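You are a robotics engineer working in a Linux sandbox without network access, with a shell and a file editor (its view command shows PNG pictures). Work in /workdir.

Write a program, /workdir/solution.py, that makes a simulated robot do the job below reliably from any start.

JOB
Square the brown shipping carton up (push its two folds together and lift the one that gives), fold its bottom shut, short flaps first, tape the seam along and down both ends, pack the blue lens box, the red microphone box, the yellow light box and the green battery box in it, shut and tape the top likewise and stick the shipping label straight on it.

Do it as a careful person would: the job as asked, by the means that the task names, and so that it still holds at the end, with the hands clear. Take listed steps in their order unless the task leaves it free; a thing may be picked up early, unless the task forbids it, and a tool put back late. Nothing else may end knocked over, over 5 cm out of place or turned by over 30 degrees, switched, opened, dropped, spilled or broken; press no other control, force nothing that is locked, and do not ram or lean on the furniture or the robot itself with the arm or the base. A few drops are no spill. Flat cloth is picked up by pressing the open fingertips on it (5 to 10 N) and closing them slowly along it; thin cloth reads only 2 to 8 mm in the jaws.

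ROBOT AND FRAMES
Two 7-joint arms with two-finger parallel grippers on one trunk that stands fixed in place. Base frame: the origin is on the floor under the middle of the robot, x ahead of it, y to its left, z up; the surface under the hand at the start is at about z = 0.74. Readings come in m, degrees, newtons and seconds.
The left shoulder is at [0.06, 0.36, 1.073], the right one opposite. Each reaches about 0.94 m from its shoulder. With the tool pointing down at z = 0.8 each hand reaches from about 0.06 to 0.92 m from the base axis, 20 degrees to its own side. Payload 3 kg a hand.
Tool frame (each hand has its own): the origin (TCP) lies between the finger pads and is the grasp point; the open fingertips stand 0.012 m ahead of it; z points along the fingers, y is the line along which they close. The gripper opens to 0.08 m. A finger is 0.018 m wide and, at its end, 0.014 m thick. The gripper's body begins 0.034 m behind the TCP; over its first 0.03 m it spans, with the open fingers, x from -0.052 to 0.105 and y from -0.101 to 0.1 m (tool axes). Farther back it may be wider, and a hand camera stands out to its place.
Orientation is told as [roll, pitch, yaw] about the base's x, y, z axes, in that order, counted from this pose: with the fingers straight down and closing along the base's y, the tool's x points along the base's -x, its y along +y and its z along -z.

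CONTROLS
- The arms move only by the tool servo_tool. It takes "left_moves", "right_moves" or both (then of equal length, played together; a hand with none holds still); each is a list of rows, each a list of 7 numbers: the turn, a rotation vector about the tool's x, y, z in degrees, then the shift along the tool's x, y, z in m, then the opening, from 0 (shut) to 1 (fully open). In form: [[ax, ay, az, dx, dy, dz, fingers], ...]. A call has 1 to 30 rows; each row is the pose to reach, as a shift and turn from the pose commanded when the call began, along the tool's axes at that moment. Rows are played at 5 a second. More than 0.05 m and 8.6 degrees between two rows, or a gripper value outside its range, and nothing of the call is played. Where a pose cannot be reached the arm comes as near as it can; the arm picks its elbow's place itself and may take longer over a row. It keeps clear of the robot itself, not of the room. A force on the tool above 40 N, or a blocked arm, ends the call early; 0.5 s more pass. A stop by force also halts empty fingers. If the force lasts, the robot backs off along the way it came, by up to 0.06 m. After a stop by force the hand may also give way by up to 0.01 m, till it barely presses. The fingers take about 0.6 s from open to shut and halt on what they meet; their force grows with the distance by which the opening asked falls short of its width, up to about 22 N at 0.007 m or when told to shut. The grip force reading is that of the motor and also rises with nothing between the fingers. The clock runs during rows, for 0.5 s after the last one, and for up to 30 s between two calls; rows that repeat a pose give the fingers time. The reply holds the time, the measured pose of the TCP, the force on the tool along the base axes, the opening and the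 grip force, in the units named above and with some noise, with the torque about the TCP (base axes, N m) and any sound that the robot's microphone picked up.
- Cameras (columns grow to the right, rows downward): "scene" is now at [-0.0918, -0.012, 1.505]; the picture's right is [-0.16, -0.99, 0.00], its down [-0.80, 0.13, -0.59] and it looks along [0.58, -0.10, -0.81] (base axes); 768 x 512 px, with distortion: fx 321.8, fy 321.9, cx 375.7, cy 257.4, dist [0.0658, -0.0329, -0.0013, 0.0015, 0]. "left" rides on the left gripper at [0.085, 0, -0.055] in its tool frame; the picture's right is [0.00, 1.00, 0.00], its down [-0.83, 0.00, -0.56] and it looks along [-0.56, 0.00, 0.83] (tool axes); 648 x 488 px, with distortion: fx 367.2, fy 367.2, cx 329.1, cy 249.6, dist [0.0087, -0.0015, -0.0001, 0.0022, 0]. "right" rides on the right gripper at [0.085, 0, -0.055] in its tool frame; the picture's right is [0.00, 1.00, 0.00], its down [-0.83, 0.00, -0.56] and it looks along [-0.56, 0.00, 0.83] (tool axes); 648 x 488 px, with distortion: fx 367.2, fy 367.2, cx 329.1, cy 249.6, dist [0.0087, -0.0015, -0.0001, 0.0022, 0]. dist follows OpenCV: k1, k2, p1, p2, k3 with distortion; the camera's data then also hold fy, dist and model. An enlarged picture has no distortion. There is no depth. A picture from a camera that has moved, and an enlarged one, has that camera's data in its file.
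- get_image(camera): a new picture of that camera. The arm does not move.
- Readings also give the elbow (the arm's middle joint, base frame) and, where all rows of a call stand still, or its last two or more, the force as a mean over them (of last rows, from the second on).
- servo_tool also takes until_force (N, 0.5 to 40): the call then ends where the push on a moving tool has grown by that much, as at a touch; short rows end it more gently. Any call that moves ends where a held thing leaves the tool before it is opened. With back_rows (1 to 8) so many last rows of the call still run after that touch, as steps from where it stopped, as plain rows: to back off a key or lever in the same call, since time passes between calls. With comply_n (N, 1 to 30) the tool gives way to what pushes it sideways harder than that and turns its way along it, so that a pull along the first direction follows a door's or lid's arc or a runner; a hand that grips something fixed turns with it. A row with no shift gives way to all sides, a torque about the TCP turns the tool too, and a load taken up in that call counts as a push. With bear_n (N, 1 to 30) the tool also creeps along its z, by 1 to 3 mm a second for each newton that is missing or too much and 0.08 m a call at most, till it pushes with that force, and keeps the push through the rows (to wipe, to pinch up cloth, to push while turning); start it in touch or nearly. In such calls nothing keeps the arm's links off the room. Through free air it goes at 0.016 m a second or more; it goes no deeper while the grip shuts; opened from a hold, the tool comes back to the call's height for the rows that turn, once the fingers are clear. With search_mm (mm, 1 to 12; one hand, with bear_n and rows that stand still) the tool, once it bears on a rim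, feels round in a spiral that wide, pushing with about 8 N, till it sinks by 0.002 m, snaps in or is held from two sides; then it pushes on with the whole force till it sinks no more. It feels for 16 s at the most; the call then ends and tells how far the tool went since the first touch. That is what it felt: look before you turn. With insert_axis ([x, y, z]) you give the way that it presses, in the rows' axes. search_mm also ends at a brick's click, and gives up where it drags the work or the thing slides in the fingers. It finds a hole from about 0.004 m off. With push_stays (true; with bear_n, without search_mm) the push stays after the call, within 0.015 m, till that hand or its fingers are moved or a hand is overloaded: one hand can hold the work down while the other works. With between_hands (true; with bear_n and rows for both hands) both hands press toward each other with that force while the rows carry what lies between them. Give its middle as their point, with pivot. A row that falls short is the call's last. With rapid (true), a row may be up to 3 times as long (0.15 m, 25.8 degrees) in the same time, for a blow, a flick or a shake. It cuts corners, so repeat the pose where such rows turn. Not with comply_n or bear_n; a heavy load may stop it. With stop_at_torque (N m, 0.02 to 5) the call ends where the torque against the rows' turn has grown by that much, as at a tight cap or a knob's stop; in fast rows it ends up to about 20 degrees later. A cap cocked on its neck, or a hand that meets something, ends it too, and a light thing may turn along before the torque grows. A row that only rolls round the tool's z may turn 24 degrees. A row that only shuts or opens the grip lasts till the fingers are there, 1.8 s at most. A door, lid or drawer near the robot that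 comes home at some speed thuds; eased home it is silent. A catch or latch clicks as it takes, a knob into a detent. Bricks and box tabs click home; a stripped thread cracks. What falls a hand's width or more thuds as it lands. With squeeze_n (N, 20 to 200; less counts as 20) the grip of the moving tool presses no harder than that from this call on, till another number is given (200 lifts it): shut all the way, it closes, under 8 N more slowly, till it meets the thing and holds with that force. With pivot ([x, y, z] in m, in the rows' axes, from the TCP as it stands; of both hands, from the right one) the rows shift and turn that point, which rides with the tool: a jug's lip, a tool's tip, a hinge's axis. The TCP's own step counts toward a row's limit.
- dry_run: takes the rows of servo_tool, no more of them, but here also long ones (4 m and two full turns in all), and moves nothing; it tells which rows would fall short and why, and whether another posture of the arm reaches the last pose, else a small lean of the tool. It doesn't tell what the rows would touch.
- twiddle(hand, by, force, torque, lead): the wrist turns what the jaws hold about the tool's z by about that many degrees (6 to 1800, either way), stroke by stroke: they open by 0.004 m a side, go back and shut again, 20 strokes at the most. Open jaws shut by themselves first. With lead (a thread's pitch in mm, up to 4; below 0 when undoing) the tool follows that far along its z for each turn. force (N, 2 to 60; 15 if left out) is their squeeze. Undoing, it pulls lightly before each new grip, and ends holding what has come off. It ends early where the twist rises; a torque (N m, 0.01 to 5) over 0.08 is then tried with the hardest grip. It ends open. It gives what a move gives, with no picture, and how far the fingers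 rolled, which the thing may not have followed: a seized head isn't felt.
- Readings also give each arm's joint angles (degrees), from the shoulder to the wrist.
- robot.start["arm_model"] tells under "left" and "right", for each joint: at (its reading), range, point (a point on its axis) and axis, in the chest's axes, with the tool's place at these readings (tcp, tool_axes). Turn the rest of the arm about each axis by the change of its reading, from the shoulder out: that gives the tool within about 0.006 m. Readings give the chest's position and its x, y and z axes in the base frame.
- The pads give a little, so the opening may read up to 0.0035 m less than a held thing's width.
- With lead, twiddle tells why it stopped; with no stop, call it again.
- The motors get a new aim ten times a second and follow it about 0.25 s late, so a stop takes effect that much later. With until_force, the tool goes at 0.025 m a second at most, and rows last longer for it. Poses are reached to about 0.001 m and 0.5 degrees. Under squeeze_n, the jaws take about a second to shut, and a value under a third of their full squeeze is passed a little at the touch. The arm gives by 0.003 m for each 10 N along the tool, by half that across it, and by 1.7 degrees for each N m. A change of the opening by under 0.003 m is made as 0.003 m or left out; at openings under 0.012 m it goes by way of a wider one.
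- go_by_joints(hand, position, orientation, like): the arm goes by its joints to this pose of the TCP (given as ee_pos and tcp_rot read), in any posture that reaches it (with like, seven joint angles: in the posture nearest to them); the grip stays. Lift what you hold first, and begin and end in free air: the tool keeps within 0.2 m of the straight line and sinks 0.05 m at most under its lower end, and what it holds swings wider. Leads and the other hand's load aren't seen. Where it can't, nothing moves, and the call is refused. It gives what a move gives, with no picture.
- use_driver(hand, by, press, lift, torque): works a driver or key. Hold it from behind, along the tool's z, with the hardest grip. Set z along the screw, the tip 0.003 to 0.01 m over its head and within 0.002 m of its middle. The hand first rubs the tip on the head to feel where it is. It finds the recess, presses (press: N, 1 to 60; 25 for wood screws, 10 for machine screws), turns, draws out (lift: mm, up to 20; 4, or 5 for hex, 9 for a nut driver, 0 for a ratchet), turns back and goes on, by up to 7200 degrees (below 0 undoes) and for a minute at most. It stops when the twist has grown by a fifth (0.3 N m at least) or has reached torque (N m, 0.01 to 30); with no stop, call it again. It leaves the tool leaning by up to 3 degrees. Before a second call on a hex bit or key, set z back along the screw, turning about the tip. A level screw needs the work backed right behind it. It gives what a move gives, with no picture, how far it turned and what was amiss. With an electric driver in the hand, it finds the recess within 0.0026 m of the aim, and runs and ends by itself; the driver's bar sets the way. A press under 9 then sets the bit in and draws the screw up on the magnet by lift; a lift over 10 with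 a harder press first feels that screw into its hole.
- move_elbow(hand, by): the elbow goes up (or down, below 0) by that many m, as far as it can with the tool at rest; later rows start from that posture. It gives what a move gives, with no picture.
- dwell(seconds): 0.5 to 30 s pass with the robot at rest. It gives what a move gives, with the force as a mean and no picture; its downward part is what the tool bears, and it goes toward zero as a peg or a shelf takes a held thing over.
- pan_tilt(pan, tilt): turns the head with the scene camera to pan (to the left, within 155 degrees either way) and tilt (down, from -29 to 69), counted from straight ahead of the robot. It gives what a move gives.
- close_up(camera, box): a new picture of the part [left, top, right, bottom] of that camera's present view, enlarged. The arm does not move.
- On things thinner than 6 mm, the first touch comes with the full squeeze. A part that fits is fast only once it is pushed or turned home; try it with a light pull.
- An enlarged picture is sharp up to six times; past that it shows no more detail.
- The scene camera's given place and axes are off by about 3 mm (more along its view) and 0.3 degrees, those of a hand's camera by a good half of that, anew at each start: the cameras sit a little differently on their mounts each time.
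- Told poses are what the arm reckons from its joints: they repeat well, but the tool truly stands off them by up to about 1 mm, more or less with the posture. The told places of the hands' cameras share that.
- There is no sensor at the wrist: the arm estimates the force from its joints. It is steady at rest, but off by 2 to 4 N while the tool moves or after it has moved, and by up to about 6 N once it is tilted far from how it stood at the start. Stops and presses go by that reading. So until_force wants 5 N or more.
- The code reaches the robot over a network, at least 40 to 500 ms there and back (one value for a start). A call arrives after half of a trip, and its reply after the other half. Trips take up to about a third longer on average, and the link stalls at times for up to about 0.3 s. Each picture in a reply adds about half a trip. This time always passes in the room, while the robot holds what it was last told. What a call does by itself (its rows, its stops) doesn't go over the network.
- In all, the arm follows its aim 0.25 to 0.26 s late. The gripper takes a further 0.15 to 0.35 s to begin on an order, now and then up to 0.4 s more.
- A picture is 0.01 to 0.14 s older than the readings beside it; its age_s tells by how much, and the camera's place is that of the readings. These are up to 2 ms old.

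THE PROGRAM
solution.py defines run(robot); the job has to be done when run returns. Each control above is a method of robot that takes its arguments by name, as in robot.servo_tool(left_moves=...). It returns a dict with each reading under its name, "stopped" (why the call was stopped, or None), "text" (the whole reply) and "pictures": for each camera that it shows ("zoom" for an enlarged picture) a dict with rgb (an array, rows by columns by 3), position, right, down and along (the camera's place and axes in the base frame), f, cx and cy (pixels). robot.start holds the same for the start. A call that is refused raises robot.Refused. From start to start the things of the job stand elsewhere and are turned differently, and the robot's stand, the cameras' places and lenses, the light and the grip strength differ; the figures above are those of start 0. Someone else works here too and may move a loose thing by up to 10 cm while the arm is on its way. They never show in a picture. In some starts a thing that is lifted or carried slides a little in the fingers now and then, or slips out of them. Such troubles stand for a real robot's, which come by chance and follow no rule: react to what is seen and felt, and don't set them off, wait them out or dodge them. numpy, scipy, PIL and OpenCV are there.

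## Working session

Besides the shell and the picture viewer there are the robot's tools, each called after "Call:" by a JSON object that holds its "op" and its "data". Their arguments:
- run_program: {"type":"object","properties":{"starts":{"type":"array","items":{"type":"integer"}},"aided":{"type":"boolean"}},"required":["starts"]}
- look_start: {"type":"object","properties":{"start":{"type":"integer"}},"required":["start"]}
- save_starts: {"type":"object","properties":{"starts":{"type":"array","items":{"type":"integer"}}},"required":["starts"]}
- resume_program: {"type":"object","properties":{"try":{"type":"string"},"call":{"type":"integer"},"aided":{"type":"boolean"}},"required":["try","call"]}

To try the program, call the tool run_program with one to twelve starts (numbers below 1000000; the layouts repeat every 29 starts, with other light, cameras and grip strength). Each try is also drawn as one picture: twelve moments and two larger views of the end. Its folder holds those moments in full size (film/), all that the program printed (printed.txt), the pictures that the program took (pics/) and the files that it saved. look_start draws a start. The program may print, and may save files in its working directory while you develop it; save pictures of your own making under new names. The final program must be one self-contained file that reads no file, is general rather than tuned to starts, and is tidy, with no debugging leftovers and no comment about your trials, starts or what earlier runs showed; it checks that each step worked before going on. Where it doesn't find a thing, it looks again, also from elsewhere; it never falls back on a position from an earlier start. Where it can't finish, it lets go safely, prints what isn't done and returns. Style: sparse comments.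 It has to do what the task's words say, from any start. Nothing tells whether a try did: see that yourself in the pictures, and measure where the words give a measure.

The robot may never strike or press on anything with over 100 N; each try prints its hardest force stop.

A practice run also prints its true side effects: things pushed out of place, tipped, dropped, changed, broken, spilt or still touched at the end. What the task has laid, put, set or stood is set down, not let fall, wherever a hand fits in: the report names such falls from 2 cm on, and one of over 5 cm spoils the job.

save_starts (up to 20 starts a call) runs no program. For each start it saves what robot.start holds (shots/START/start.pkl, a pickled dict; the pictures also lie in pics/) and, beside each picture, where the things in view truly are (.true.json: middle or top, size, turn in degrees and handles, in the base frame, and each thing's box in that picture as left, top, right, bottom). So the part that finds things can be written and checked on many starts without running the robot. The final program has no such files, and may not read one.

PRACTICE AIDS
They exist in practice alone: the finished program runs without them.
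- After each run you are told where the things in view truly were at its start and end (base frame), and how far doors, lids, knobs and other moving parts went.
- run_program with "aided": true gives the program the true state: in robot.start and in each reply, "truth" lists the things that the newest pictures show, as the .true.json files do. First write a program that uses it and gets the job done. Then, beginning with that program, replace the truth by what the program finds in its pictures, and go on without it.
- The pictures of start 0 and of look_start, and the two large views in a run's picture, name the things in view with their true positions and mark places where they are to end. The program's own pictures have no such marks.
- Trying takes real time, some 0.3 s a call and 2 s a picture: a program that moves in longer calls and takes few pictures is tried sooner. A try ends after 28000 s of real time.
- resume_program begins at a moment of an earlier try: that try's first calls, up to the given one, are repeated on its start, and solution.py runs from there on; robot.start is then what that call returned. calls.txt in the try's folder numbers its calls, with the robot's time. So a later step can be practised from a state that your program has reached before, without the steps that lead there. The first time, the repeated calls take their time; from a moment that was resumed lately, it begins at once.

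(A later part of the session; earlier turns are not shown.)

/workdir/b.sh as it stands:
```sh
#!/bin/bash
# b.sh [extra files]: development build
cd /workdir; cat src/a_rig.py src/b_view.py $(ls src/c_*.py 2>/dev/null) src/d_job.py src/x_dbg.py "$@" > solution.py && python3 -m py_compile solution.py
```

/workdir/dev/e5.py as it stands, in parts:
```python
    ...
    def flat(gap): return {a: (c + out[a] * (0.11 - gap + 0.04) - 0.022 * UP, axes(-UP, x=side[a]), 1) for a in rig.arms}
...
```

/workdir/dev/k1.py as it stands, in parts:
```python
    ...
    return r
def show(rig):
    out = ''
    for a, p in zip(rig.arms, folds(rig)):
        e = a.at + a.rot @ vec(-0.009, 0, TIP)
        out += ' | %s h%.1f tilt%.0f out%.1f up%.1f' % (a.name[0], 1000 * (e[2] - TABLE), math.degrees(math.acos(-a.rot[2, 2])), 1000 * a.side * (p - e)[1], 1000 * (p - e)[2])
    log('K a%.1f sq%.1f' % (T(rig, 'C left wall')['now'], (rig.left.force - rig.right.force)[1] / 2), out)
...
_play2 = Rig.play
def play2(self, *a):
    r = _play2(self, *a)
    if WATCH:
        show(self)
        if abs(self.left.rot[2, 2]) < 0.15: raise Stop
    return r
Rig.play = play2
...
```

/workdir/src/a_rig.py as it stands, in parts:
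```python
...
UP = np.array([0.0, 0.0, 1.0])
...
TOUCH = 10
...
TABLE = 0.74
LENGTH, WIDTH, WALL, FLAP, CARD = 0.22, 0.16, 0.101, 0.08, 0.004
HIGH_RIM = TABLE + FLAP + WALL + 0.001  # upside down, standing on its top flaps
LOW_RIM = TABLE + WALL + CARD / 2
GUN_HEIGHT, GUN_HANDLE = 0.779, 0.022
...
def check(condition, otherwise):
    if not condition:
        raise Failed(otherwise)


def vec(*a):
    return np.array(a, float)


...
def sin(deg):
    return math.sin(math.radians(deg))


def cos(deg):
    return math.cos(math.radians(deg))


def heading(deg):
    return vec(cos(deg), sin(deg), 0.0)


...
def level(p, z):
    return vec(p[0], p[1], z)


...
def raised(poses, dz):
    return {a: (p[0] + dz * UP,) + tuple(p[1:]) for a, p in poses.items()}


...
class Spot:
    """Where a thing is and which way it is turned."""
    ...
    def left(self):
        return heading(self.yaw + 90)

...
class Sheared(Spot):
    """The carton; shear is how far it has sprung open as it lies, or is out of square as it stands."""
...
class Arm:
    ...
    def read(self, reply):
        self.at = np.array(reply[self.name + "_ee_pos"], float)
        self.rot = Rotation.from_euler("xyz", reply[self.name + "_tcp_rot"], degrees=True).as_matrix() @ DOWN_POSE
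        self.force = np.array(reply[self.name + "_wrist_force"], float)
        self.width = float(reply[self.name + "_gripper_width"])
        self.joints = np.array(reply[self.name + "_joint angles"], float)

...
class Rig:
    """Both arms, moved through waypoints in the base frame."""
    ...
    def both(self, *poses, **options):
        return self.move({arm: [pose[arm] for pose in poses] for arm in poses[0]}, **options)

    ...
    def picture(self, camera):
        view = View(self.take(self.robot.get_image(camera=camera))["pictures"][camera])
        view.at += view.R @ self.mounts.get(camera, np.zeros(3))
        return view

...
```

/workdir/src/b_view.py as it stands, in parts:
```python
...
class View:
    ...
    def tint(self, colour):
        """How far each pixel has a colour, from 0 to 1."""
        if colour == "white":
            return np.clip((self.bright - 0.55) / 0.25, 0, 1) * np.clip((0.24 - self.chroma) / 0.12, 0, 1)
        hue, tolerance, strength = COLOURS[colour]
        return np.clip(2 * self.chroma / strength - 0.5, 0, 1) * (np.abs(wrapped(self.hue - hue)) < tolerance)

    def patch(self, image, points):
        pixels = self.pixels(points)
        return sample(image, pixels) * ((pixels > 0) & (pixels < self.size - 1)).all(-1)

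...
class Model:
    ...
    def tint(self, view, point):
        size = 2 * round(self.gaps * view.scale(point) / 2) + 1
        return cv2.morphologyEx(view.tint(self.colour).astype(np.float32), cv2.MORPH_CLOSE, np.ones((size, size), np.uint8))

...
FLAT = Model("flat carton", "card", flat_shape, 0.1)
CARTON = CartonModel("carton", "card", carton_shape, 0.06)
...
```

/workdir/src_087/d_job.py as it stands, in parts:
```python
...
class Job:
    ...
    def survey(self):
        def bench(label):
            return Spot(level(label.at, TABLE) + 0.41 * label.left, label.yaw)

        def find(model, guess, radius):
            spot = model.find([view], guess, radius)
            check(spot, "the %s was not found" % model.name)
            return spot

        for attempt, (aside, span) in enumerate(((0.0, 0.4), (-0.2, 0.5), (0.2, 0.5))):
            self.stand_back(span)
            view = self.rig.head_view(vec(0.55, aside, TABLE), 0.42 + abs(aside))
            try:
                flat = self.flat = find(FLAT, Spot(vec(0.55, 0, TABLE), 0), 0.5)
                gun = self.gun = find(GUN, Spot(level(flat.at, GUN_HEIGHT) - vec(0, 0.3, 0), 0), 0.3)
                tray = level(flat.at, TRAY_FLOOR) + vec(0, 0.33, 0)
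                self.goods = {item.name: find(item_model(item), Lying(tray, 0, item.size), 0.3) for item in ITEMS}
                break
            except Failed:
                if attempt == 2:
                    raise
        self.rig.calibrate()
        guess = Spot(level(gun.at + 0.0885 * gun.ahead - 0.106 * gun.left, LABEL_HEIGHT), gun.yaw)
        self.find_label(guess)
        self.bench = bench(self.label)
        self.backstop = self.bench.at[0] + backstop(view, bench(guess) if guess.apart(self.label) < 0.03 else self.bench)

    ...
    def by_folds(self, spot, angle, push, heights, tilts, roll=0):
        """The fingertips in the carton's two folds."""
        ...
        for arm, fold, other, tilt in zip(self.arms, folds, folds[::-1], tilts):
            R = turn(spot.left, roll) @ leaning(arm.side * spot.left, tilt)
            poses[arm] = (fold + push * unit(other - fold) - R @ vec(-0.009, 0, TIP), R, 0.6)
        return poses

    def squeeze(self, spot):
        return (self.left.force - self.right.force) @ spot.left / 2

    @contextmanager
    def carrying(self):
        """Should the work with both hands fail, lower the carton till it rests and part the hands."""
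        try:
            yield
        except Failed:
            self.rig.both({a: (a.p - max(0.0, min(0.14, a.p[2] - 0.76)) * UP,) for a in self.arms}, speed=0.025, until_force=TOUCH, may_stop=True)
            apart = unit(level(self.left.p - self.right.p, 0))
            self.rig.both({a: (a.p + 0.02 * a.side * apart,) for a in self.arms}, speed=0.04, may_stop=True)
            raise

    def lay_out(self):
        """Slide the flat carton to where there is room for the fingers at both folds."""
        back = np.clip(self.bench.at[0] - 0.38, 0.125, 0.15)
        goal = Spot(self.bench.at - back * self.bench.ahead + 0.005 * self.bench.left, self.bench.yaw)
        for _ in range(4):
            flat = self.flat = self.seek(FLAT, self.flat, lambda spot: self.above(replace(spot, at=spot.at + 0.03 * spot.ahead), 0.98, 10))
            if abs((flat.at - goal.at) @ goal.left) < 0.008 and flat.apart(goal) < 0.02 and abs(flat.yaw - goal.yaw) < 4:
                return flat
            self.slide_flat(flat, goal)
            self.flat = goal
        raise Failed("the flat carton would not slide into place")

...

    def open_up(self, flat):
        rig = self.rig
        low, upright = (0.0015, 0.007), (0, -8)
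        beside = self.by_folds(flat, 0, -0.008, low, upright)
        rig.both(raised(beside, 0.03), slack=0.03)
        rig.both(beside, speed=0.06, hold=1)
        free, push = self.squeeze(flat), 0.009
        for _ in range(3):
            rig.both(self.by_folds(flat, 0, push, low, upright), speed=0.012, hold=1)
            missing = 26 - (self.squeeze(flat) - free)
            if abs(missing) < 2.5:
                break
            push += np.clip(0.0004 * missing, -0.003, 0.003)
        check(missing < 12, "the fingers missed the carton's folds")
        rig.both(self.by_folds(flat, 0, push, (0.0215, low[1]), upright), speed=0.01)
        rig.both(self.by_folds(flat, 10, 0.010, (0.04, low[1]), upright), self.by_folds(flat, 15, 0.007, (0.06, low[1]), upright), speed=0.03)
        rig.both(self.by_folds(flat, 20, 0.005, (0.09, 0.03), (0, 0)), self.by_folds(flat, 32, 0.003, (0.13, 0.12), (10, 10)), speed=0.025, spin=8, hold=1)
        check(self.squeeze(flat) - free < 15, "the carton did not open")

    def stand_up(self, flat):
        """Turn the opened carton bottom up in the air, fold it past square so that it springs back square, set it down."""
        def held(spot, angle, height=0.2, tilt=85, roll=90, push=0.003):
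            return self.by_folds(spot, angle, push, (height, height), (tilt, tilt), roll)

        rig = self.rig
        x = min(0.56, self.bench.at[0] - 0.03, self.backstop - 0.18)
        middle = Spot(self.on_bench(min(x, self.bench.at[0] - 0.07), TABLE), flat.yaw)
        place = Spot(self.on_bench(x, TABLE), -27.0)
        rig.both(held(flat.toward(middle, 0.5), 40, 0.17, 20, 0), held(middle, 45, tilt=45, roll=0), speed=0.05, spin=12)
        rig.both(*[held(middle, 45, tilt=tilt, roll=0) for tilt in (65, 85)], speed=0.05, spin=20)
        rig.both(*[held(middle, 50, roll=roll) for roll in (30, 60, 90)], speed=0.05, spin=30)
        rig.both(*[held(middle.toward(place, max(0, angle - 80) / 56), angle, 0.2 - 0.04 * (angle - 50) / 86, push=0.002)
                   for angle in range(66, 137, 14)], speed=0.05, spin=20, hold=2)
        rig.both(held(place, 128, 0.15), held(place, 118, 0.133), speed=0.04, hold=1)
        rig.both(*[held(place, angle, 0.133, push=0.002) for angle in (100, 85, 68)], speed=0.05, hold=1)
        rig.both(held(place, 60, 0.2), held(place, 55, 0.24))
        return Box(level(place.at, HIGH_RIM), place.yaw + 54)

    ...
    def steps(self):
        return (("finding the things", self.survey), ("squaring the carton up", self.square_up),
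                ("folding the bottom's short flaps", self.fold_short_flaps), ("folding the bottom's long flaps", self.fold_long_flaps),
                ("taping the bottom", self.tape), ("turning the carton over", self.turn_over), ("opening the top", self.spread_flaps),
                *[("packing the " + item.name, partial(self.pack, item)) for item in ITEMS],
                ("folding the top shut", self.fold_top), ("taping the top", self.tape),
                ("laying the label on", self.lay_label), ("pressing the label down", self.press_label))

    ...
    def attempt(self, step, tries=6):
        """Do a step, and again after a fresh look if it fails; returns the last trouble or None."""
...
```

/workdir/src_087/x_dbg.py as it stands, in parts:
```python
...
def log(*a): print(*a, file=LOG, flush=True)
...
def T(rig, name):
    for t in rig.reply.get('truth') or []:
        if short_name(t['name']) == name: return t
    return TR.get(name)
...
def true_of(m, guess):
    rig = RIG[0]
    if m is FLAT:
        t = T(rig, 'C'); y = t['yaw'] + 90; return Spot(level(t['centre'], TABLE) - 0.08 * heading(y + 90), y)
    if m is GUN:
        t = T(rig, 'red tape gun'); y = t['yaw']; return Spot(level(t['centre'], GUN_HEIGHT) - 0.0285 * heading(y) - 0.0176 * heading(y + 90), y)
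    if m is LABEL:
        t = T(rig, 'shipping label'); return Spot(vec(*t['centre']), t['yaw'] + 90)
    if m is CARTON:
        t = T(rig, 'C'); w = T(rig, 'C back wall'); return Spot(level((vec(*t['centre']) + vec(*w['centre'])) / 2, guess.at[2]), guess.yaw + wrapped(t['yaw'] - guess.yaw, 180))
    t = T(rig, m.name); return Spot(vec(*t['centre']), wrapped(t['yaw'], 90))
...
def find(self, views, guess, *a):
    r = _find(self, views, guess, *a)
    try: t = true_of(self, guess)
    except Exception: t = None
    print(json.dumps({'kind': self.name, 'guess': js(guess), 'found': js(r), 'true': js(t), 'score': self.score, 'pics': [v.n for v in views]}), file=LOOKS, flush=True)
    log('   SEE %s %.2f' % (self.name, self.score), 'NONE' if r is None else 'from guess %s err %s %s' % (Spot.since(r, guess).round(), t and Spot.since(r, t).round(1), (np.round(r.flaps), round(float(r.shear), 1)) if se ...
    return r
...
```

```bash
cd /workdir && python3 - <<'E'
s=open('src/d_job.py').read()
def rep(a,b):
    global s
    assert s.count(a)==1,(a,s.count(a))
    s=s.replace(a,b)
rep("find(FLAT, Spot(vec(0.55, 0, TABLE), 0), 0.5)","find(FLAT, Sheared(vec(0.55, 0, TABLE), 0, FLAT_ANGLE), 0.5)")
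rep("            self.flat = goal\n","            self.flat = replace(flat, at=goal.at, yaw=goal.yaw)\n")
rep('''    @contextmanager
    def carrying(self):''','''    def holds_carton(self):
        view, ahead = self.rig.picture(self.left.name), np.outer(np.linspace(0.02, 0.05, 8), self.left.rot[:, 2])
        return view.patch(view.tint("card"), self.left.at + ahead).mean() > 0.5

    @contextmanager
    def carrying(self):''')
rep('''            self.rig.both({a: (a.p - max(0.0, min(0.14, a.p[2] - 0.76)) * UP,) for a in self.arms}, speed=0.025, until_force=TOUCH, may_stop=True)
''','''            if self.holds_carton():
                self.rig.both({a: (a.p - np.clip(a.p[2] - 0.76, 0, 0.14) * UP,) for a in self.arms}, speed=0.025, until_force=TOUCH, may_stop=True)
''')
old=s[s.index("    def open_up(self, flat):"):s.index("    def stand_up(self, flat):")]
new='''    def open_up(self, flat):
        """Push the folds together and lift the left one; each fingertip's edge settles in the notch between two walls."""
        def held(angle, push, lift=0.0, lying=FLAT_ANGLE):
            return self.by_folds(flat, angle, push, (0.003 + lift, 0.003 + WIDTH * sin(lying)), (4, -8))

        rig, sprung = self.rig, flat.shear > 2 * FLAT_ANGLE
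        check(flat.shear < 22, "the carton has sprung too far open")
        angle = flat.shear if sprung else FLAT_ANGLE
        beside = held(angle, -0.008, lying=angle)
        rig.both(raised(beside, 0.03), slack=0.03)
        rig.both(beside, speed=0.06, hold=1)
        free, push = self.squeeze(flat), 0.008
        if sprung:
            rig.both(held(angle, 0.001, lying=angle), speed=0.012)
            rig.both(*[held(angle + more, 0.003, lying=angle + more) for more in (4, 8, 12)], speed=0.02)
        else:
            for _ in range(3):
                rig.both(held(angle, push), speed=0.012, hold=1)
                missing = 25 - (self.squeeze(flat) - free)
                if abs(missing) < 2.5:
                    break
                push += np.clip(0.0004 * missing, -0.003, 0.003)
            check(missing < 12, "the fingers missed the carton's folds")
            rig.both(held(angle, push, 0.02), speed=0.01)
            rig.both(held(10, 0.010, 0.038), held(15, 0.007, 0.058), self.by_folds(flat, 20, 0.005, (0.09, 0.03), (4, 0)), speed=0.025, spin=8)
        rig.both(self.by_folds(flat, 32, 0.003, (0.13, 0.12), (10, 10)), speed=0.025, spin=8, hold=1)
        check(self.squeeze(flat) - free < 15, "the carton did not open")

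'''
rep(old,new)
rep('''for roll in (30, 60, 90)], speed=0.05, spin=30)
''','''for roll in (30, 60, 90)], speed=0.05, spin=30)
        check(self.holds_carton(), "the carton has slipped from the hands")
''')
open('src/d_job.py','w').write(s)
s=open('src/a_rig.py').read()
rep("LENGTH, WIDTH, WALL, FLAP, CARD = 0.22, 0.16, 0.101, 0.08, 0.004\n","LENGTH, WIDTH, WALL, FLAP, CARD = 0.22, 0.16, 0.101, 0.08, 0.004\nFLAT_ANGLE = 2.0\n")
open('src/a_rig.py','w').write(s)
s=open('src/x_dbg.py').read()
rep("if self is CARTON else 'ON SIDE'","if self is CARTON else round(float(r.shear), 1) if self is FLAT else 'ON SIDE'")
rep("return Spot(level(t['centre'], TABLE) - 0.08 * heading(y + 90), y)","w = T(rig, 'C back wall') or t; return Spot(level(t['centre'], TABLE) - 0.08 * cos(w.get('now', 178) - 180) * heading(y + 90), y)")
open('src/x_dbg.py','w').write(s)
s=open('dev/k1.py').read()
rep("        if abs(self.left.rot[2, 2]) < 0.15: raise Stop\n","        if abs(self.left.rot[2, 1]) > 0.9: print('held', JOB[0].holds_carton()); raise Stop\n")
rep("def show(rig):\n","def show(rig):\n    if not all(T(rig, n) for n in ('C', 'C left wall', 'C back wall', 'C right wall')): return\n")
open('dev/k1.py','w').write(s)
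E
./b.sh dev/k1.py
```

```text
(no output)
```

Call:
{"op": "run_program", "data": {"starts": [333,328,327,332,334,335], "aided": true}}

```text
start 333: the program ran to its end; ended at 64 s after 36 calls; force stops 0; side effects: gear carton is still touched; gear carton right is still touched; gear carton back is still touched; gear carton left is still touched; picture: runs/097_start333/film.png
truly, at the start (base frame, m): brown shipping carton middle [0.447, 0.134, 0.742], turned -88.0 degrees; blue lens box middle [0.508, 0.437, 0.766], turned -86.0 degrees; brown shipping carton inside top [0.402, 0.132, 0.823], turned -88.0 degrees; red microphone box middle [0.482, 0.349, 0.76], turned -2.0 degrees; yellow light box middle [0.375, 0.439, 0.759], turned 3.0 degrees; green battery box middle [0.358, 0.349, 0.758], turned -5.0 degrees; shipping label middle [0.5, -0.347, 0.825], turned -90.0 degrees; shallow goods tray middle [0.43, 0.395, 0.747], turned -90.0 degrees; carton leaflet middle [0.813, 0.099, 0.873], turned -90.0 degrees; brown shipping carton back top flap middle [0.545, -0.022, 0.751], turned to 0.0 degrees (shut 90.0, open 0.0); brown shipping carton front top flap middle [0.538, 0.138, 0.742], turned to 0.0 degrees (shut 90.0, open 0.0); brown shipping carton left top flap middle [0.533, 0.168, 0.748], turned to 0.0 degrees (shut 90.0, open 0.0); brown shipping carton back wall middle [0.454, -0.026, 0.751], turned to 178.0 degrees (shut 90.0, open 0.0); brown shipping carton left wall middle [0.446, 0.164, 0.748], turned to 2.0 degrees (shut 90.0, open 0.0); brown shipping carton back bottom flap middle [0.362, -0.03, 0.751], turned to 0.0 degrees (shut 90.0, open 0.0); red tape gun middle [0.44, -0.223, 0.779], turned 0.0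 degrees
truly, at the end (base frame, m): brown shipping carton middle [0.385, 0.133, 0.941], turned -112.0 degrees; blue lens box middle [0.508, 0.437, 0.766], turned -86.0 degrees; brown shipping carton inside top [0.461, 0.102, 0.985], turned -112.0 degrees; red microphone box middle [0.482, 0.349, 0.76], turned -2.0 degrees; yellow light box middle [0.375, 0.439, 0.759], turned 3.0 degrees; green battery box middle [0.358, 0.349, 0.758], turned -5.0 degrees; shipping label middle [0.5, -0.347, 0.825], turned -90.0 degrees; brown shipping carton right wall middle [0.385, -0.039, 0.941], turned to 53.8 degrees (shut 90.0, open 0.0); brown shipping carton left wall middle [0.472, 0.166, 0.941], turned to 53.8 degrees (shut 90.0, open 0.0); brown shipping carton right top flap middle [0.385, -0.039, 0.854], turned to 0.1 degrees (shut 90.0, open 0.0); brown shipping carton back wall middle [0.472, -0.005, 0.941], turned to 126.2 degrees (shut 90.0, open 0.0); brown shipping carton right bottom flap middle [0.386, -0.039, 1.028], turned to 0.0 degrees (shut 90.0, open 0.0); brown shipping carton left top flap middle [0.472, 0.167, 0.853], turned to 0.0 degrees (shut 90.0, open 0.0); brown shipping carton left bottom flap middle [0.472, 0.166, 1.028], turned to 0.1 degrees (shut 90.0, open 0.0); brown shipping carton front top flap middle [0.385, 0.133, 0.85], turned to 0.1 degrees (shut 90.0, open 0.0); brown shipping carton front bottom flap middle [0.385, 0.132, 1.032], turned to 0.1 degrees (shut 90.0, open 0.0)
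truly, parts that move: brown shipping carton back top flap turns from 90 (shut) to 0 (open) degrees: 0 at the start, 0 to 0 on the way, 0 at the end; brown shipping carton front top flap turns from 90 (shut) to 0 (open) degrees: 0 at the start, 0 to 0.1 on the way, 0.1 at the end; brown shipping carton left top flap turns from 90 (shut) to 0 (open) degrees: 0 at the start, 0 to 0 on the way, 0 at the end; brown shipping carton back wall turns from 90 (shut) to 0 (open) degrees: 178 at the start, 126.2 to 178 on the way, 126.2 at the end; brown shipping carton left wall turns from 90 (shut) to 0 (open) degrees: 2 at the start, 2 to 53.8 on the way, 53.8 at the end; brown shipping carton back bottom flap turns from 90 (shut) to 0 (open) degrees: 0 at the start, 0 to 0 on the way, 0 at the end; brown shipping carton right top flap turns from 90 (shut) to 0 (open) degrees: -0 at the start, -0 to 0.1 on the way, 0.1 at the end; brown shipping carton right bottom flap turns from 90 (shut) to 0 (open) degrees: -0 at the start, -0 to -0 on the way, 0 at the end
held True

start 328: the program ran to its end; ended at 58 s after 37 calls; force stops 0; side effects: gear carton is still touched; gear carton right is still touched; gear carton back is still touched; gear carton left is still touched; picture: runs/097_start328/film.png
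truly, at the start (base frame, m): brown shipping carton middle [0.566, 0.099, 0.742], turned -81.0 degrees; blue lens box middle [0.643, 0.376, 0.766], turned -90.0 degrees; brown shipping carton inside top [0.522, 0.092, 0.823], turned -81.0 degrees; red microphone box middle [0.611, 0.289, 0.76], turned -6.0 degrees; yellow light box middle [0.51, 0.386, 0.759], turned -1.0 degrees; green battery box middle [0.487, 0.297, 0.758], turned -9.0 degrees; shipping label middle [0.584, -0.406, 0.825], turned -94.0 degrees; brown shipping carton back bottom flap middle [0.499, -0.073, 0.751], turned to 0.0 degrees (shut 90.0, open 0.0); brown shipping carton back wall middle [0.59, -0.059, 0.751], turned to 178.0 degrees (shut 90.0, open 0.0); brown shipping carton front bottom flap middle [0.475, 0.085, 0.742], turned to 0.0 degrees (shut 90.0, open 0.0); red tape gun middle [0.532, -0.278, 0.779], turned -4.0 degrees; brown shipping carton left bottom flap middle [0.475, 0.116, 0.748], turned to 0.0 degrees (shut 90.0, open 0.0); brown shipping carton back top flap middle [0.68, -0.046, 0.751], turned to 0.0 degrees (shut 90.0, open 0.0); shallow goods tray middle [0.562, 0.339, 0.747], turned -94.0 degrees; brown shipping carton left wall middle [0.561, 0.129, 0.748], turned to 2.0 degrees (shut 90.0, open 0.0); brown shipping carton front top flap middle [0.656, 0.112, 0.742], turned to 0.0 degrees (shut 90.0, open 0.0)
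truly, at the end (base frame, m): brown shipping carton middle [0.496, 0.077, 0.939], turned -116.0 degrees; blue lens box middle [0.643, 0.376, 0.766], turned -90.0 degrees; brown shipping carton inside top [0.57, 0.042, 0.984], turned -116.0 degrees; red microphone box middle [0.611, 0.289, 0.76], turned -6.0 degrees; yellow light box middle [0.51, 0.386, 0.759], turned -1.0 degrees; green battery box middle [0.487, 0.297, 0.758], turned -9.0 degrees; shipping label middle [0.584, -0.406, 0.825], turned -94.0 degrees; brown shipping carton right wall middle [0.488, -0.094, 0.94], turned to 54.7 degrees (shut 90.0, open 0.0); brown shipping carton left wall middle [0.586, 0.107, 0.939], turned to 54.7 degrees (shut 90.0, open 0.0); brown shipping carton back wall middle [0.578, -0.064, 0.94], turned to 125.3 degrees (shut 90.0, open 0.0); brown shipping carton right bottom flap middle [0.488, -0.093, 1.027], turned to 0.0 degrees (shut 90.0, open 0.0); brown shipping carton right top flap middle [0.488, -0.094, 0.852], turned to 0.1 degrees (shut 90.0, open 0.0); brown shipping carton left bottom flap middle [0.586, 0.107, 1.027], turned to 0.2 degrees (shut 90.0, open 0.0); brown shipping carton left top flap middle [0.586, 0.106, 0.852], turned to 0.0 degrees (shut 90.0, open 0.0); brown shipping carton front bottom flap middle [0.496, 0.078, 1.03], turned to 0.1 degrees (shut 90.0, open 0.0); brown shipping carton front top flap middle [0.497, 0.077, 0.848], turned to 0.1 degrees (shut 90.0, open 0.0)
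truly, parts that move: brown shipping carton back bottom flap turns from 90 (shut) to 0 (open) degrees: 0 at the start, 0 to 0.1 on the way, 0.1 at the end; brown shipping carton back wall turns from 90 (shut) to 0 (open) degrees: 178 at the start, 125.3 to 178 on the way, 125.3 at the end; brown shipping carton front bottom flap turns from 90 (shut) to 0 (open) degrees: 0 at the start, 0 to 0.1 on the way, 0.1 at the end; brown shipping carton left bottom flap turns from 90 (shut) to 0 (open) degrees: 0 at the start, 0 to 0.2 on the way, 0.2 at the end; brown shipping carton back top flap turns from 90 (shut) to 0 (open) degrees: 0 at the start, 0 to 0 on the way, 0 at the end; brown shipping carton left wall turns from 90 (shut) to 0 (open) degrees: 2 at the start, 2 to 54.7 on the way, 54.7 at the end; brown shipping carton front top flap turns from 90 (shut) to 0 (open) degrees: 0 at the start, 0 to 0.1 on the way, 0.1 at the end; brown shipping carton left top flap turns from 90 (shut) to 0 (open) degrees: 0 at the start, 0 to 0 on the way, 0 at the end
held True

start 327: the program ran to its end; ended at 72 s after 36 calls; force stops 0; side effects: gear carton is still touched; gear carton right is still touched; gear carton back is still touched; gear carton left is still touched; picture: runs/097_start327/film.png
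truly, at the start (base frame, m): brown shipping carton middle [0.442, 0.211, 0.742], turned -87.0 degrees; blue lens box middle [0.519, 0.481, 0.766], turned -86.0 degrees; brown shipping carton inside top [0.398, 0.208, 0.823], turned -87.0 degrees; red microphone box middle [0.493, 0.393, 0.76], turned -2.0 degrees; yellow light box middle [0.386, 0.482, 0.759], turned 3.0 degrees; green battery box middle [0.369, 0.392, 0.758], turned -5.0 degrees; shipping label middle [0.516, -0.303, 0.825], turned -90.0 degrees; brown shipping carton back wall middle [0.45, 0.051, 0.751], turned to 178.0 degrees (shut 90.0, open 0.0); brown shipping carton back bottom flap middle [0.358, 0.047, 0.751], turned to 0.0 degrees (shut 90.0, open 0.0); brown shipping carton back top flap middle [0.541, 0.055, 0.751], turned to 0.0 degrees (shut 90.0, open 0.0); shallow goods tray middle [0.441, 0.439, 0.747], turned -90.0 degrees; brown shipping carton front bottom flap middle [0.351, 0.206, 0.742], turned to 0.0 degrees (shut 90.0, open 0.0); brown shipping carton left wall middle [0.441, 0.241, 0.748], turned to 2.0 degrees (shut 90.0, open 0.0); brown shipping carton left bottom flap middle [0.353, 0.237, 0.748], turned to 0.0 degrees (shut 90.0, open 0.0); red tape gun middle [0.454, -0.179, 0.779], turned 0.0 degrees; brown shipping carton front top flap middle [0.533, 0.215, 0.742], turned to 0.0 degrees (shut 90.0, open 0.0)
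truly, at the end (base frame, m): brown shipping carton middle [0.397, 0.175, 0.941], turned -112.0 degrees; blue lens box middle [0.519, 0.481, 0.766], turned -86.0 degrees; brown shipping carton inside top [0.473, 0.145, 0.985], turned -112.0 degrees; red microphone box middle [0.493, 0.393, 0.76], turned -2.0 degrees; yellow light box middle [0.386, 0.482, 0.759], turned 3.0 degrees; green battery box middle [0.369, 0.392, 0.758], turned -5.0 degrees; shipping label middle [0.516, -0.303, 0.825], turned -90.0 degrees; brown shipping carton right wall middle [0.399, 0.003, 0.941], turned to 54.0 degrees (shut 90.0, open 0.0); brown shipping carton left wall middle [0.484, 0.21, 0.941], turned to 54.0 degrees (shut 90.0, open 0.0); brown shipping carton right top flap middle [0.399, 0.003, 0.854], turned to 0.1 degrees (shut 90.0, open 0.0); brown shipping carton back wall middle [0.486, 0.038, 0.941], turned to 126.0 degrees (shut 90.0, open 0.0); brown shipping carton right bottom flap middle [0.4, 0.003, 1.029], turned to 0.0 degrees (shut 90.0, open 0.0); brown shipping carton left top flap middle [0.483, 0.209, 0.853], turned to 0.0 degrees (shut 90.0, open 0.0); brown shipping carton left bottom flap middle [0.484, 0.21, 1.028], turned to 0.2 degrees (shut 90.0, open 0.0); brown shipping carton front top flap middle [0.396, 0.174, 0.85], turned to 0.0 degrees (shut 90.0, open 0.0); brown shipping carton front bottom flap middle [0.397, 0.175, 1.032], turned to 0.1 degrees (shut 90.0, open 0.0)
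truly, parts that move: brown shipping carton back wall turns from 90 (shut) to 0 (open) degrees: 178 at the start, 126 to 178 on the way, 126 at the end; brown shipping carton back bottom flap turns from 90 (shut) to 0 (open) degrees: 0 at the start, 0 to 0 on the way, 0 at the end; brown shipping carton back top flap turns from 90 (shut) to 0 (open) degrees: 0 at the start, 0 to 0 on the way, 0 at the end; brown shipping carton front bottom flap turns from 90 (shut) to 0 (open) degrees: 0 at the start, 0 to 0.1 on the way, 0.1 at the end; brown shipping carton left wall turns from 90 (shut) to 0 (open) degrees: 2 at the start, 2 to 54 on the way, 54 at the end; brown shipping carton left bottom flap turns from 90 (shut) to 0 (open) degrees: 0 at the start, 0 to 0.2 on the way, 0.2 at the end; brown shipping carton front top flap turns from 90 (shut) to 0 (open) degrees: 0 at the start, 0 to 0 on the way, 0 at the end; brown shipping carton left top flap turns from 90 (shut) to 0 (open) degrees: 0 at the start, 0 to 0 on the way, 0 at the end
held True

start 332: the program ran to its end; ended at 65 s after 35 calls; force stops 0; side effects: gear carton is still touched; gear carton right is still touched; gear carton back is still touched; picture: runs/097_start332/film.png
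truly, at the start (base frame, m): brown shipping carton middle [0.639, 0.053, 0.742], turned -81.0 degrees; blue lens box middle [0.716, 0.364, 0.766], turned -86.0 degrees; brown shipping carton inside top [0.595, 0.047, 0.823], turned -81.0 degrees; red microphone box middle [0.689, 0.276, 0.76], turned -2.0 degrees; yellow light box middle [0.583, 0.367, 0.759], turned 3.0 degrees; green battery box middle [0.565, 0.277, 0.758], turned -5.0 degrees; shipping label middle [0.702, -0.42, 0.825], turned -90.0 degrees; brown shipping carton back bottom flap middle [0.573, -0.118, 0.751], turned to 0.0 degrees (shut 90.0, open 0.0); brown shipping carton back wall middle [0.663, -0.105, 0.751], turned to 178.0 degrees (shut 90.0, open 0.0); brown shipping carton front bottom flap middle [0.549, 0.04, 0.742], turned to 0.0 degrees (shut 90.0, open 0.0); shallow goods tray middle [0.638, 0.323, 0.747], turned -90.0 degrees; red tape gun middle [0.642, -0.295, 0.779], turned 0.0 degrees; brown shipping carton left bottom flap middle [0.548, 0.07, 0.748], turned to 0.0 degrees (shut 90.0, open 0.0); brown shipping carton back top flap middle [0.753, -0.091, 0.751], turned to 0.0 degrees (shut 90.0, open 0.0); brown shipping carton left wall middle [0.635, 0.083, 0.748], turned to 2.0 degrees (shut 90.0, open 0.0); brown shipping carton front top flap middle [0.73, 0.067, 0.742], turned to 0.0 degrees (shut 90.0, open 0.0)
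truly, at the end (base frame, m): brown shipping carton middle [0.514, 0.06, 0.94], turned -112.0 degrees; blue lens box middle [0.716, 0.364, 0.766], turned -86.0 degrees; brown shipping carton inside top [0.59, 0.029, 0.984], turned -112.0 degrees; red microphone box middle [0.689, 0.276, 0.76], turned -2.0 degrees; yellow light box middle [0.583, 0.367, 0.759], turned 3.0 degrees; green battery box middle [0.565, 0.277, 0.758], turned -5.0 degrees; shipping label middle [0.702, -0.42, 0.825], turned -90.0 degrees; brown shipping carton right wall middle [0.514, -0.112, 0.94], turned to 53.2 degrees (shut 90.0, open 0.0); brown shipping carton left wall middle [0.601, 0.093, 0.94], turned to 53.2 degrees (shut 90.0, open 0.0); brown shipping carton back wall middle [0.6, -0.079, 0.939], turned to 126.8 degrees (shut 90.0, open 0.0); brown shipping carton right top flap middle [0.514, -0.112, 0.852], turned to 0.1 degrees (shut 90.0, open 0.0); brown shipping carton right bottom flap middle [0.514, -0.112, 1.027], turned to 0.0 degrees (shut 90.0, open 0.0); brown shipping carton left top flap middle [0.6, 0.093, 0.852], turned to 0.0 degrees (shut 90.0, open 0.0); brown shipping carton left bottom flap middle [0.601, 0.093, 1.027], turned to 0.2 degrees (shut 90.0, open 0.0); brown shipping carton front top flap middle [0.514, 0.06, 0.849], turned to 0.1 degrees (shut 90.0, open 0.0); brown shipping carton front bottom flap middle [0.515, 0.06, 1.031], turned to 0.1 degrees (shut 90.0, open 0.0)
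truly, parts that move: brown shipping carton back bottom flap turns from 90 (shut) to 0 (open) degrees: 0 at the start, 0 to 0 on the way, 0 at the end; brown shipping carton back wall turns from 90 (shut) to 0 (open) degrees: 178 at the start, 126.8 to 178 on the way, 126.8 at the end; brown shipping carton front bottom flap turns from 90 (shut) to 0 (open) degrees: 0 at the start, 0 to 0.1 on the way, 0.1 at the end; brown shipping carton left bottom flap turns from 90 (shut) to 0 (open) degrees: 0 at the start, 0 to 0.2 on the way, 0.2 at the end; brown shipping carton back top flap turns from 90 (shut) to 0 (open) degrees: 0 at the start, 0 to 0 on the way, 0 at the end; brown shipping carton left wall turns from 90 (shut) to 0 (open) degrees: 2 at the start, 2 to 53.2 on the way, 53.2 at the end; brown shipping carton front top flap turns from 90 (shut) to 0 (open) degrees: 0 at the start, 0 to 0.1 on the way, 0.1 at the end; brown shipping carton left top flap turns from 90 (shut) to 0 (open) degrees: 0 at the start, 0 to 0 on the way, 0 at the end
held True

start 334: the program ran to its end; ended at 58 s after 35 calls; force stops 0; side effects: gear carton is still touched; gear carton right is still touched; gear carton back is still touched; picture: runs/097_start334/film.png
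truly, at the start (base frame, m): brown shipping carton middle [0.511, 0.067, 0.742], turned -102.0 degrees; blue lens box middle [0.563, 0.374, 0.766], turned -86.0 degrees; brown shipping carton inside top [0.467, 0.076, 0.823], turned -102.0 degrees; red microphone box middle [0.537, 0.286, 0.76], turned -2.0 degrees; yellow light box middle [0.43, 0.375, 0.759], turned 3.0 degrees; green battery box middle [0.413, 0.285, 0.758], turned -5.0 degrees; shipping label middle [0.561, -0.41, 0.825], turned -90.0 degrees; brown shipping carton back top flap middle [0.569, -0.108, 0.751], turned to 0.0 degrees (shut 90.0, open 0.0); red tape gun middle [0.5, -0.286, 0.779], turned 0.0 degrees; brown shipping carton back wall middle [0.479, -0.09, 0.751], turned to 178.0 degrees (shut 90.0, open 0.0); shallow goods tray middle [0.485, 0.331, 0.747], turned -90.0 degrees; brown shipping carton front top flap middle [0.601, 0.049, 0.742], turned to 0.0 degrees (shut 90.0, open 0.0); brown shipping carton left top flap middle [0.603, 0.079, 0.748], turned to 0.0 degrees (shut 90.0, open 0.0); label feeder middle [0.587, -0.41, 0.787], turned -90.0 degrees; packing tool board middle [0.501, -0.348, 0.745], turned -90.0 degrees; brown shipping carton back bottom flap middle [0.39, -0.072, 0.751], turned to 0.0 degrees (shut 90.0, open 0.0)
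truly, at the end (base frame, m): brown shipping carton middle [0.439, 0.069, 0.94], turned -112.0 degrees; blue lens box middle [0.563, 0.374, 0.766], turned -86.0 degrees; brown shipping carton inside top [0.515, 0.038, 0.985], turned -112.0 degrees; red microphone box middle [0.537, 0.286, 0.76], turned -2.0 degrees; yellow light box middle [0.43, 0.375, 0.759], turned 3.0 degrees; green battery box middle [0.413, 0.285, 0.758], turned -5.0 degrees; shipping label middle [0.561, -0.41, 0.825], turned -90.0 degrees; brown shipping carton right wall middle [0.44, -0.102, 0.94], turned to 54.0 degrees (shut 90.0, open 0.0); brown shipping carton left wall middle [0.526, 0.103, 0.94], turned to 54.0 degrees (shut 90.0, open 0.0); brown shipping carton back wall middle [0.527, -0.068, 0.94], turned to 126.0 degrees (shut 90.0, open 0.0); brown shipping carton right top flap middle [0.44, -0.102, 0.853], turned to 0.2 degrees (shut 90.0, open 0.0); brown shipping carton right bottom flap middle [0.44, -0.102, 1.028], turned to 0.0 degrees (shut 90.0, open 0.0); brown shipping carton left top flap middle [0.526, 0.103, 0.853], turned to 0.0 degrees (shut 90.0, open 0.0); brown shipping carton left bottom flap middle [0.526, 0.103, 1.028], turned to 0.1 degrees (shut 90.0, open 0.0); brown shipping carton front top flap middle [0.439, 0.069, 0.849], turned to 0.1 degrees (shut 90.0, open 0.0); brown shipping carton front bottom flap middle [0.439, 0.069, 1.032], turned to 0.1 degrees (shut 90.0, open 0.0)
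truly, parts that move: brown shipping carton back top flap turns from 90 (shut) to 0 (open) degrees: 0 at the start, 0 to 0 on the way, 0 at the end; brown shipping carton back wall turns from 90 (shut) to 0 (open) degrees: 178 at the start, 126 to 178 on the way, 126 at the end; brown shipping carton front top flap turns from 90 (shut) to 0 (open) degrees: 0 at the start, 0 to 0.1 on the way, 0.1 at the end; brown shipping carton left top flap turns from 90 (shut) to 0 (open) degrees: 0 at the start, 0 to 0 on the way, 0 at the end; brown shipping carton back bottom flap turns from 90 (shut) to 0 (open) degrees: 0 at the start, 0 to 0 on the way, 0 at the end; brown shipping carton left bottom flap turns from 90 (shut) to 0 (open) degrees: 0 at the start, 0 to 0.1 on the way, 0.1 at the end; brown shipping carton right wall turns from 90 (shut) to 0 (open) degrees: 2 at the start, 2 to 54 on the way, 54 at the end; brown shipping carton left wall turns from 90 (shut) to 0 (open) degrees: 2 at the start, 2 to 54 on the way, 54 at the end
held True

start 335: the program ran to its end; ended at 56 s after 35 calls; force stops 0; side effects: gear carton is still touched; gear carton right is still touched; gear carton back is still touched; picture: runs/097_start335/film.png
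truly, at the start (base frame, m): brown shipping carton middle [0.552, 0.038, 0.742], turned -83.0 degrees; blue lens box middle [0.657, 0.324, 0.766], turned -91.0 degrees; brown shipping carton inside top [0.508, 0.032, 0.823], turned -83.0 degrees; red microphone box middle [0.624, 0.238, 0.76], turned -7.0 degrees; yellow light box middle [0.525, 0.337, 0.759], turned -2.0 degrees; green battery box middle [0.5, 0.249, 0.758], turned -10.0 degrees; shipping label middle [0.583, -0.457, 0.825], turned -95.0 degrees; brown shipping carton back top flap middle [0.663, -0.109, 0.751], turned to 0.0 degrees (shut 90.0, open 0.0); red tape gun middle [0.533, -0.328, 0.779], turned -5.0 degrees; brown shipping carton back wall middle [0.573, -0.121, 0.751], turned to 178.0 degrees (shut 90.0, open 0.0); brown shipping carton back bottom flap middle [0.482, -0.133, 0.751], turned to 0.0 degrees (shut 90.0, open 0.0); label feeder middle [0.609, -0.459, 0.787], turned -95.0 degrees; shallow goods tray middle [0.576, 0.289, 0.747], turned -95.0 degrees; packing tool board middle [0.528, -0.39, 0.745], turned -95.0 degrees; brown shipping carton front top flap middle [0.643, 0.05, 0.742], turned to 0.0 degrees (shut 90.0, open 0.0); carton leaflet middle [0.887, 0.034, 0.873], turned -79.0 degrees
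truly, at the end (base frame, m): brown shipping carton middle [0.508, 0.031, 0.94], turned -117.0 degrees; blue lens box middle [0.657, 0.324, 0.766], turned -91.0 degrees; brown shipping carton inside top [0.58, -0.006, 0.985], turned -117.0 degrees; red microphone box middle [0.624, 0.238, 0.76], turned -7.0 degrees; yellow light box middle [0.525, 0.337, 0.759], turned -2.0 degrees; green battery box middle [0.5, 0.249, 0.758], turned -10.0 degrees; shipping label middle [0.583, -0.457, 0.825], turned -95.0 degrees; brown shipping carton right wall middle [0.494, -0.14, 0.94], turned to 54.0 degrees (shut 90.0, open 0.0); brown shipping carton left wall middle [0.598, 0.057, 0.94], turned to 54.0 degrees (shut 90.0, open 0.0); brown shipping carton back wall middle [0.583, -0.113, 0.94], turned to 126.0 degrees (shut 90.0, open 0.0); brown shipping carton right top flap middle [0.494, -0.14, 0.853], turned to 0.2 degrees (shut 90.0, open 0.0); brown shipping carton right bottom flap middle [0.493, -0.14, 1.027], turned to 0.0 degrees (shut 90.0, open 0.0); brown shipping carton left top flap middle [0.598, 0.057, 0.853], turned to 0.0 degrees (shut 90.0, open 0.0); brown shipping carton left bottom flap middle [0.597, 0.057, 1.028], turned to 0.2 degrees (shut 90.0, open 0.0); brown shipping carton front top flap middle [0.508, 0.031, 0.849], turned to 0.1 degrees (shut 90.0, open 0.0); brown shipping carton front bottom flap middle [0.508, 0.031, 1.031], turned to 0.1 degrees (shut 90.0, open 0.0)
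truly, parts that move: brown shipping carton back top flap turns from 90 (shut) to 0 (open) degrees: 0 at the start, 0 to 0 on the way, 0 at the end; brown shipping carton back wall turns from 90 (shut) to 0 (open) degrees: 178 at the start, 126 to 178 on the way, 126 at the end; brown shipping carton back bottom flap turns from 90 (shut) to 0 (open) degrees: 0 at the start, 0 to 0 on the way, 0 at the end; brown shipping carton front top flap turns from 90 (shut) to 0 (open) degrees: 0 at the start, 0 to 0.1 on the way, 0.1 at the end; brown shipping carton left wall turns from 90 (shut) to 0 (open) degrees: 2 at the start, 2 to 54 on the way, 54 at the end; brown shipping carton left bottom flap turns from 90 (shut) to 0 (open) degrees: 0 at the start, 0 to 0.2 on the way, 0.2 at the end; brown shipping carton right wall turns from 90 (shut) to 0 (open) degrees: 2 at the start, 2 to 54 on the way, 54 at the end; brown shipping carton right bottom flap turns from 90 (shut) to 0 (open) degrees: -0 at the start, -0 to -0 on the way, 0 at the end
held True
```

```bash
cd /workdir && for s in 333 328 327 332 334 335; do echo == $s; grep '^K' runs/097_start$s/log.txt | tail -n 7; done
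```

```text
== 333
K a2.0 sq25.5  | l h3.3 tilt3 out0.1 up1.2 | r h8.2 tilt9 out0.1 up0.3
K a6.2 sq24.4  | l h22.1 tilt3 out-0.3 up1.2 | r h6.3 tilt9 out-0.4 up0.0
K a30.1 sq5.4  | l h89.2 tilt4 out-0.3 up0.6 | r h30.0 tilt0 out-0.6 up0.2
K a35.7 sq3.9  | l h129.8 tilt10 out0.3 up0.2 | r h119.3 tilt10 out0.0 up0.7
K a46.4 sq2.5  | l h200.5 tilt45 out0.5 up-0.4 | r h200.2 tilt45 out0.3 up-0.3
K a49.3 sq4.1  | l h200.6 tilt85 out-0.7 up-2.0 | r h200.6 tilt85 out-1.5 up-2.2
K a53.8 sq3.0  | l h199.7 tilt90 out0.1 up1.3 | r h199.7 tilt90 out0.0 up1.3
== 328
K a2.0 sq25.2  | l h3.1 tilt3 out-0.2 up1.4 | r h8.1 tilt9 out0.4 up0.4
K a5.8 sq24.6  | l h21.0 tilt3 out-0.2 up1.5 | r h5.9 tilt9 out-0.4 up0.6
K a31.1 sq4.2  | l h87.3 tilt4 out-1.3 up0.3 | r h30.0 tilt0 out-1.4 up0.9
K a36.3 sq3.4  | l h129.1 tilt10 out-0.7 up-0.3 | r h119.5 tilt10 out-0.3 up0.2
K a47.7 sq2.1  | l h199.0 tilt45 out0.4 up-0.4 | r h200.2 tilt45 out0.8 up0.2
K a49.8 sq1.1  | l h199.8 tilt85 out-1.1 up-2.0 | r h200.3 tilt85 out-1.3 up-1.7
K a54.7 sq2.2  | l h199.5 tilt90 out0.2 up-1.0 | r h199.9 tilt90 out0.5 up0.6
== 327
K a2.0 sq25.9  | l h3.3 tilt3 out1.2 up1.2 | r h7.4 tilt9 out0.1 up1.1
K a5.9 sq24.2  | l h20.9 tilt3 out0.4 up1.6 | r h5.2 tilt9 out-0.6 up1.3
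K a30.5 sq3.1  | l h88.0 tilt4 out0.9 up-0.4 | r h30.2 tilt0 out-0.4 up0.7
K a36.1 sq3.3  | l h128.5 tilt10 out0.4 up-0.4 | r h119.5 tilt10 out-0.5 up0.4
K a47.0 sq2.2  | l h199.6 tilt45 out1.1 up-0.5 | r h200.8 tilt45 out0.5 up0.1
K a49.3 sq1.1  | l h199.6 tilt85 out-1.8 up-1.5 | r h200.2 tilt85 out-1.7 up-2.3
K a53.9 sq1.4  | l h198.9 tilt90 out0.1 up1.1 | r h200.2 tilt90 out-0.1 up1.8
== 332
K a2.0 sq23.5  | l h3.1 tilt4 out-0.1 up0.4 | r h8.3 tilt9 out0.5 up1.2
K a6.2 sq22.6  | l h21.5 tilt3 out0.2 up0.5 | r h6.6 tilt9 out0.5 up1.4
K a28.9 sq3.8  | l h89.1 tilt4 out-0.9 up0.6 | r h30.0 tilt0 out-1.2 up0.8
K a33.7 sq3.6  | l h129.1 tilt10 out0.3 up0.4 | r h119.8 tilt10 out0.4 up-0.3
K a46.2 sq3.0  | l h200.4 tilt45 out0.8 up-0.3 | r h200.4 tilt45 out0.7 up-0.5
K a48.4 sq2.4  | l h200.3 tilt85 out-1.3 up-1.9 | r h199.8 tilt85 out-0.5 up-2.7
K a53.2 sq1.4  | l h199.5 tilt90 out0.4 up0.7 | r h199.6 tilt90 out0.6 up-0.4
== 334
K a2.0 sq23.0  | l h2.7 tilt4 out0.9 up0.8 | r h8.3 tilt9 out0.1 up1.2
K a6.3 sq22.8  | l h21.5 tilt3 out0.5 up0.5 | r h6.7 tilt9 out-0.5 up1.3
K a30.7 sq4.2  | l h88.3 tilt4 out-0.1 up0.5 | r h29.8 tilt0 out-1.4 up1.4
K a36.5 sq2.6  | l h129.6 tilt10 out-0.3 up0.2 | r h119.8 tilt10 out-0.5 up0.9
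K a47.0 sq1.3  | l h200.3 tilt45 out0.2 up-0.7 | r h199.9 tilt45 out0.1 up-0.5
K a49.3 sq2.0  | l h200.4 tilt85 out-1.2 up-1.8 | r h200.0 tilt85 out-1.5 up-1.7
K a54.0 sq1.8  | l h199.4 tilt90 out0.0 up0.6 | r h199.5 tilt90 out-0.1 up0.5
== 335
K a2.0 sq25.4  | l h3.0 tilt4 out0.1 up1.5 | r h8.5 tilt8 out-1.2 up-0.0
K a5.9 sq22.6  | l h21.4 tilt3 out0.4 up1.1 | r h5.7 tilt9 out-1.3 up0.8
K a29.8 sq4.3  | l h89.4 tilt4 out-0.1 up0.4 | r h29.4 tilt0 out-2.1 up0.8
K a35.1 sq3.0  | l h130.0 tilt10 out0.2 up0.3 | r h119.0 tilt10 out-0.5 up0.2
K a47.1 sq2.5  | l h199.9 tilt45 out1.1 up-0.5 | r h200.4 tilt45 out0.3 up-0.3
K a49.0 sq2.5  | l h200.0 tilt85 out-1.2 up-1.4 | r h199.5 tilt85 out-2.3 up-3.1
K a54.0 sq3.0  | l h199.8 tilt90 out1.0 up0.2 | r h200.0 tilt90 out-0.3 up-0.0
```

```bash
cd /workdir && cat > dev/k4.py <<'E'

WHEN = [lambda r: 0.6 < abs(r.left.rot[2, 2]) < 0.8 and 0.19 < r.left.at[2] - TABLE < 0.23, lambda r: abs(r.left.rot[2, 2]) < 0.15]
INSIDE = []
def play3(self, *a):
    r = _play2(self, *a)
    if INSIDE:
        show(self)
        if WHEN and WHEN[0](self):
            WHEN.pop(0); INSIDE.clear()
            back = {x: (x.p.copy(),) for x in self.arms}
            self.both({x: (x.p + x.side * vec(0, 0.015, 0),) for x in self.arms}, hold=3); self.both(back)
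            log('K dropped')
    return r
Rig.play = play3
_open = Job.open_up
def open_up(self, flat):
    INSIDE.append(1); print('open', round(flat.shear, 1), 'true', T(self.rig, 'C left wall')['now']); _open(self, flat)
Job.open_up = open_up
_look = Job.look
def look(self, b): INSIDE.clear(); return _look(self, b)
Job.look = look
def run(robot):
    job = Job(robot)
    for name, step in job.steps()[:2]: print(name, job.attempt(step))
    print(job.box)
    robot.pan_tilt(pan=150, tilt=-25); robot.get_image(camera='scene')
E
./b.sh dev/k1.py dev/k4.py
```

```text
(no output)
```

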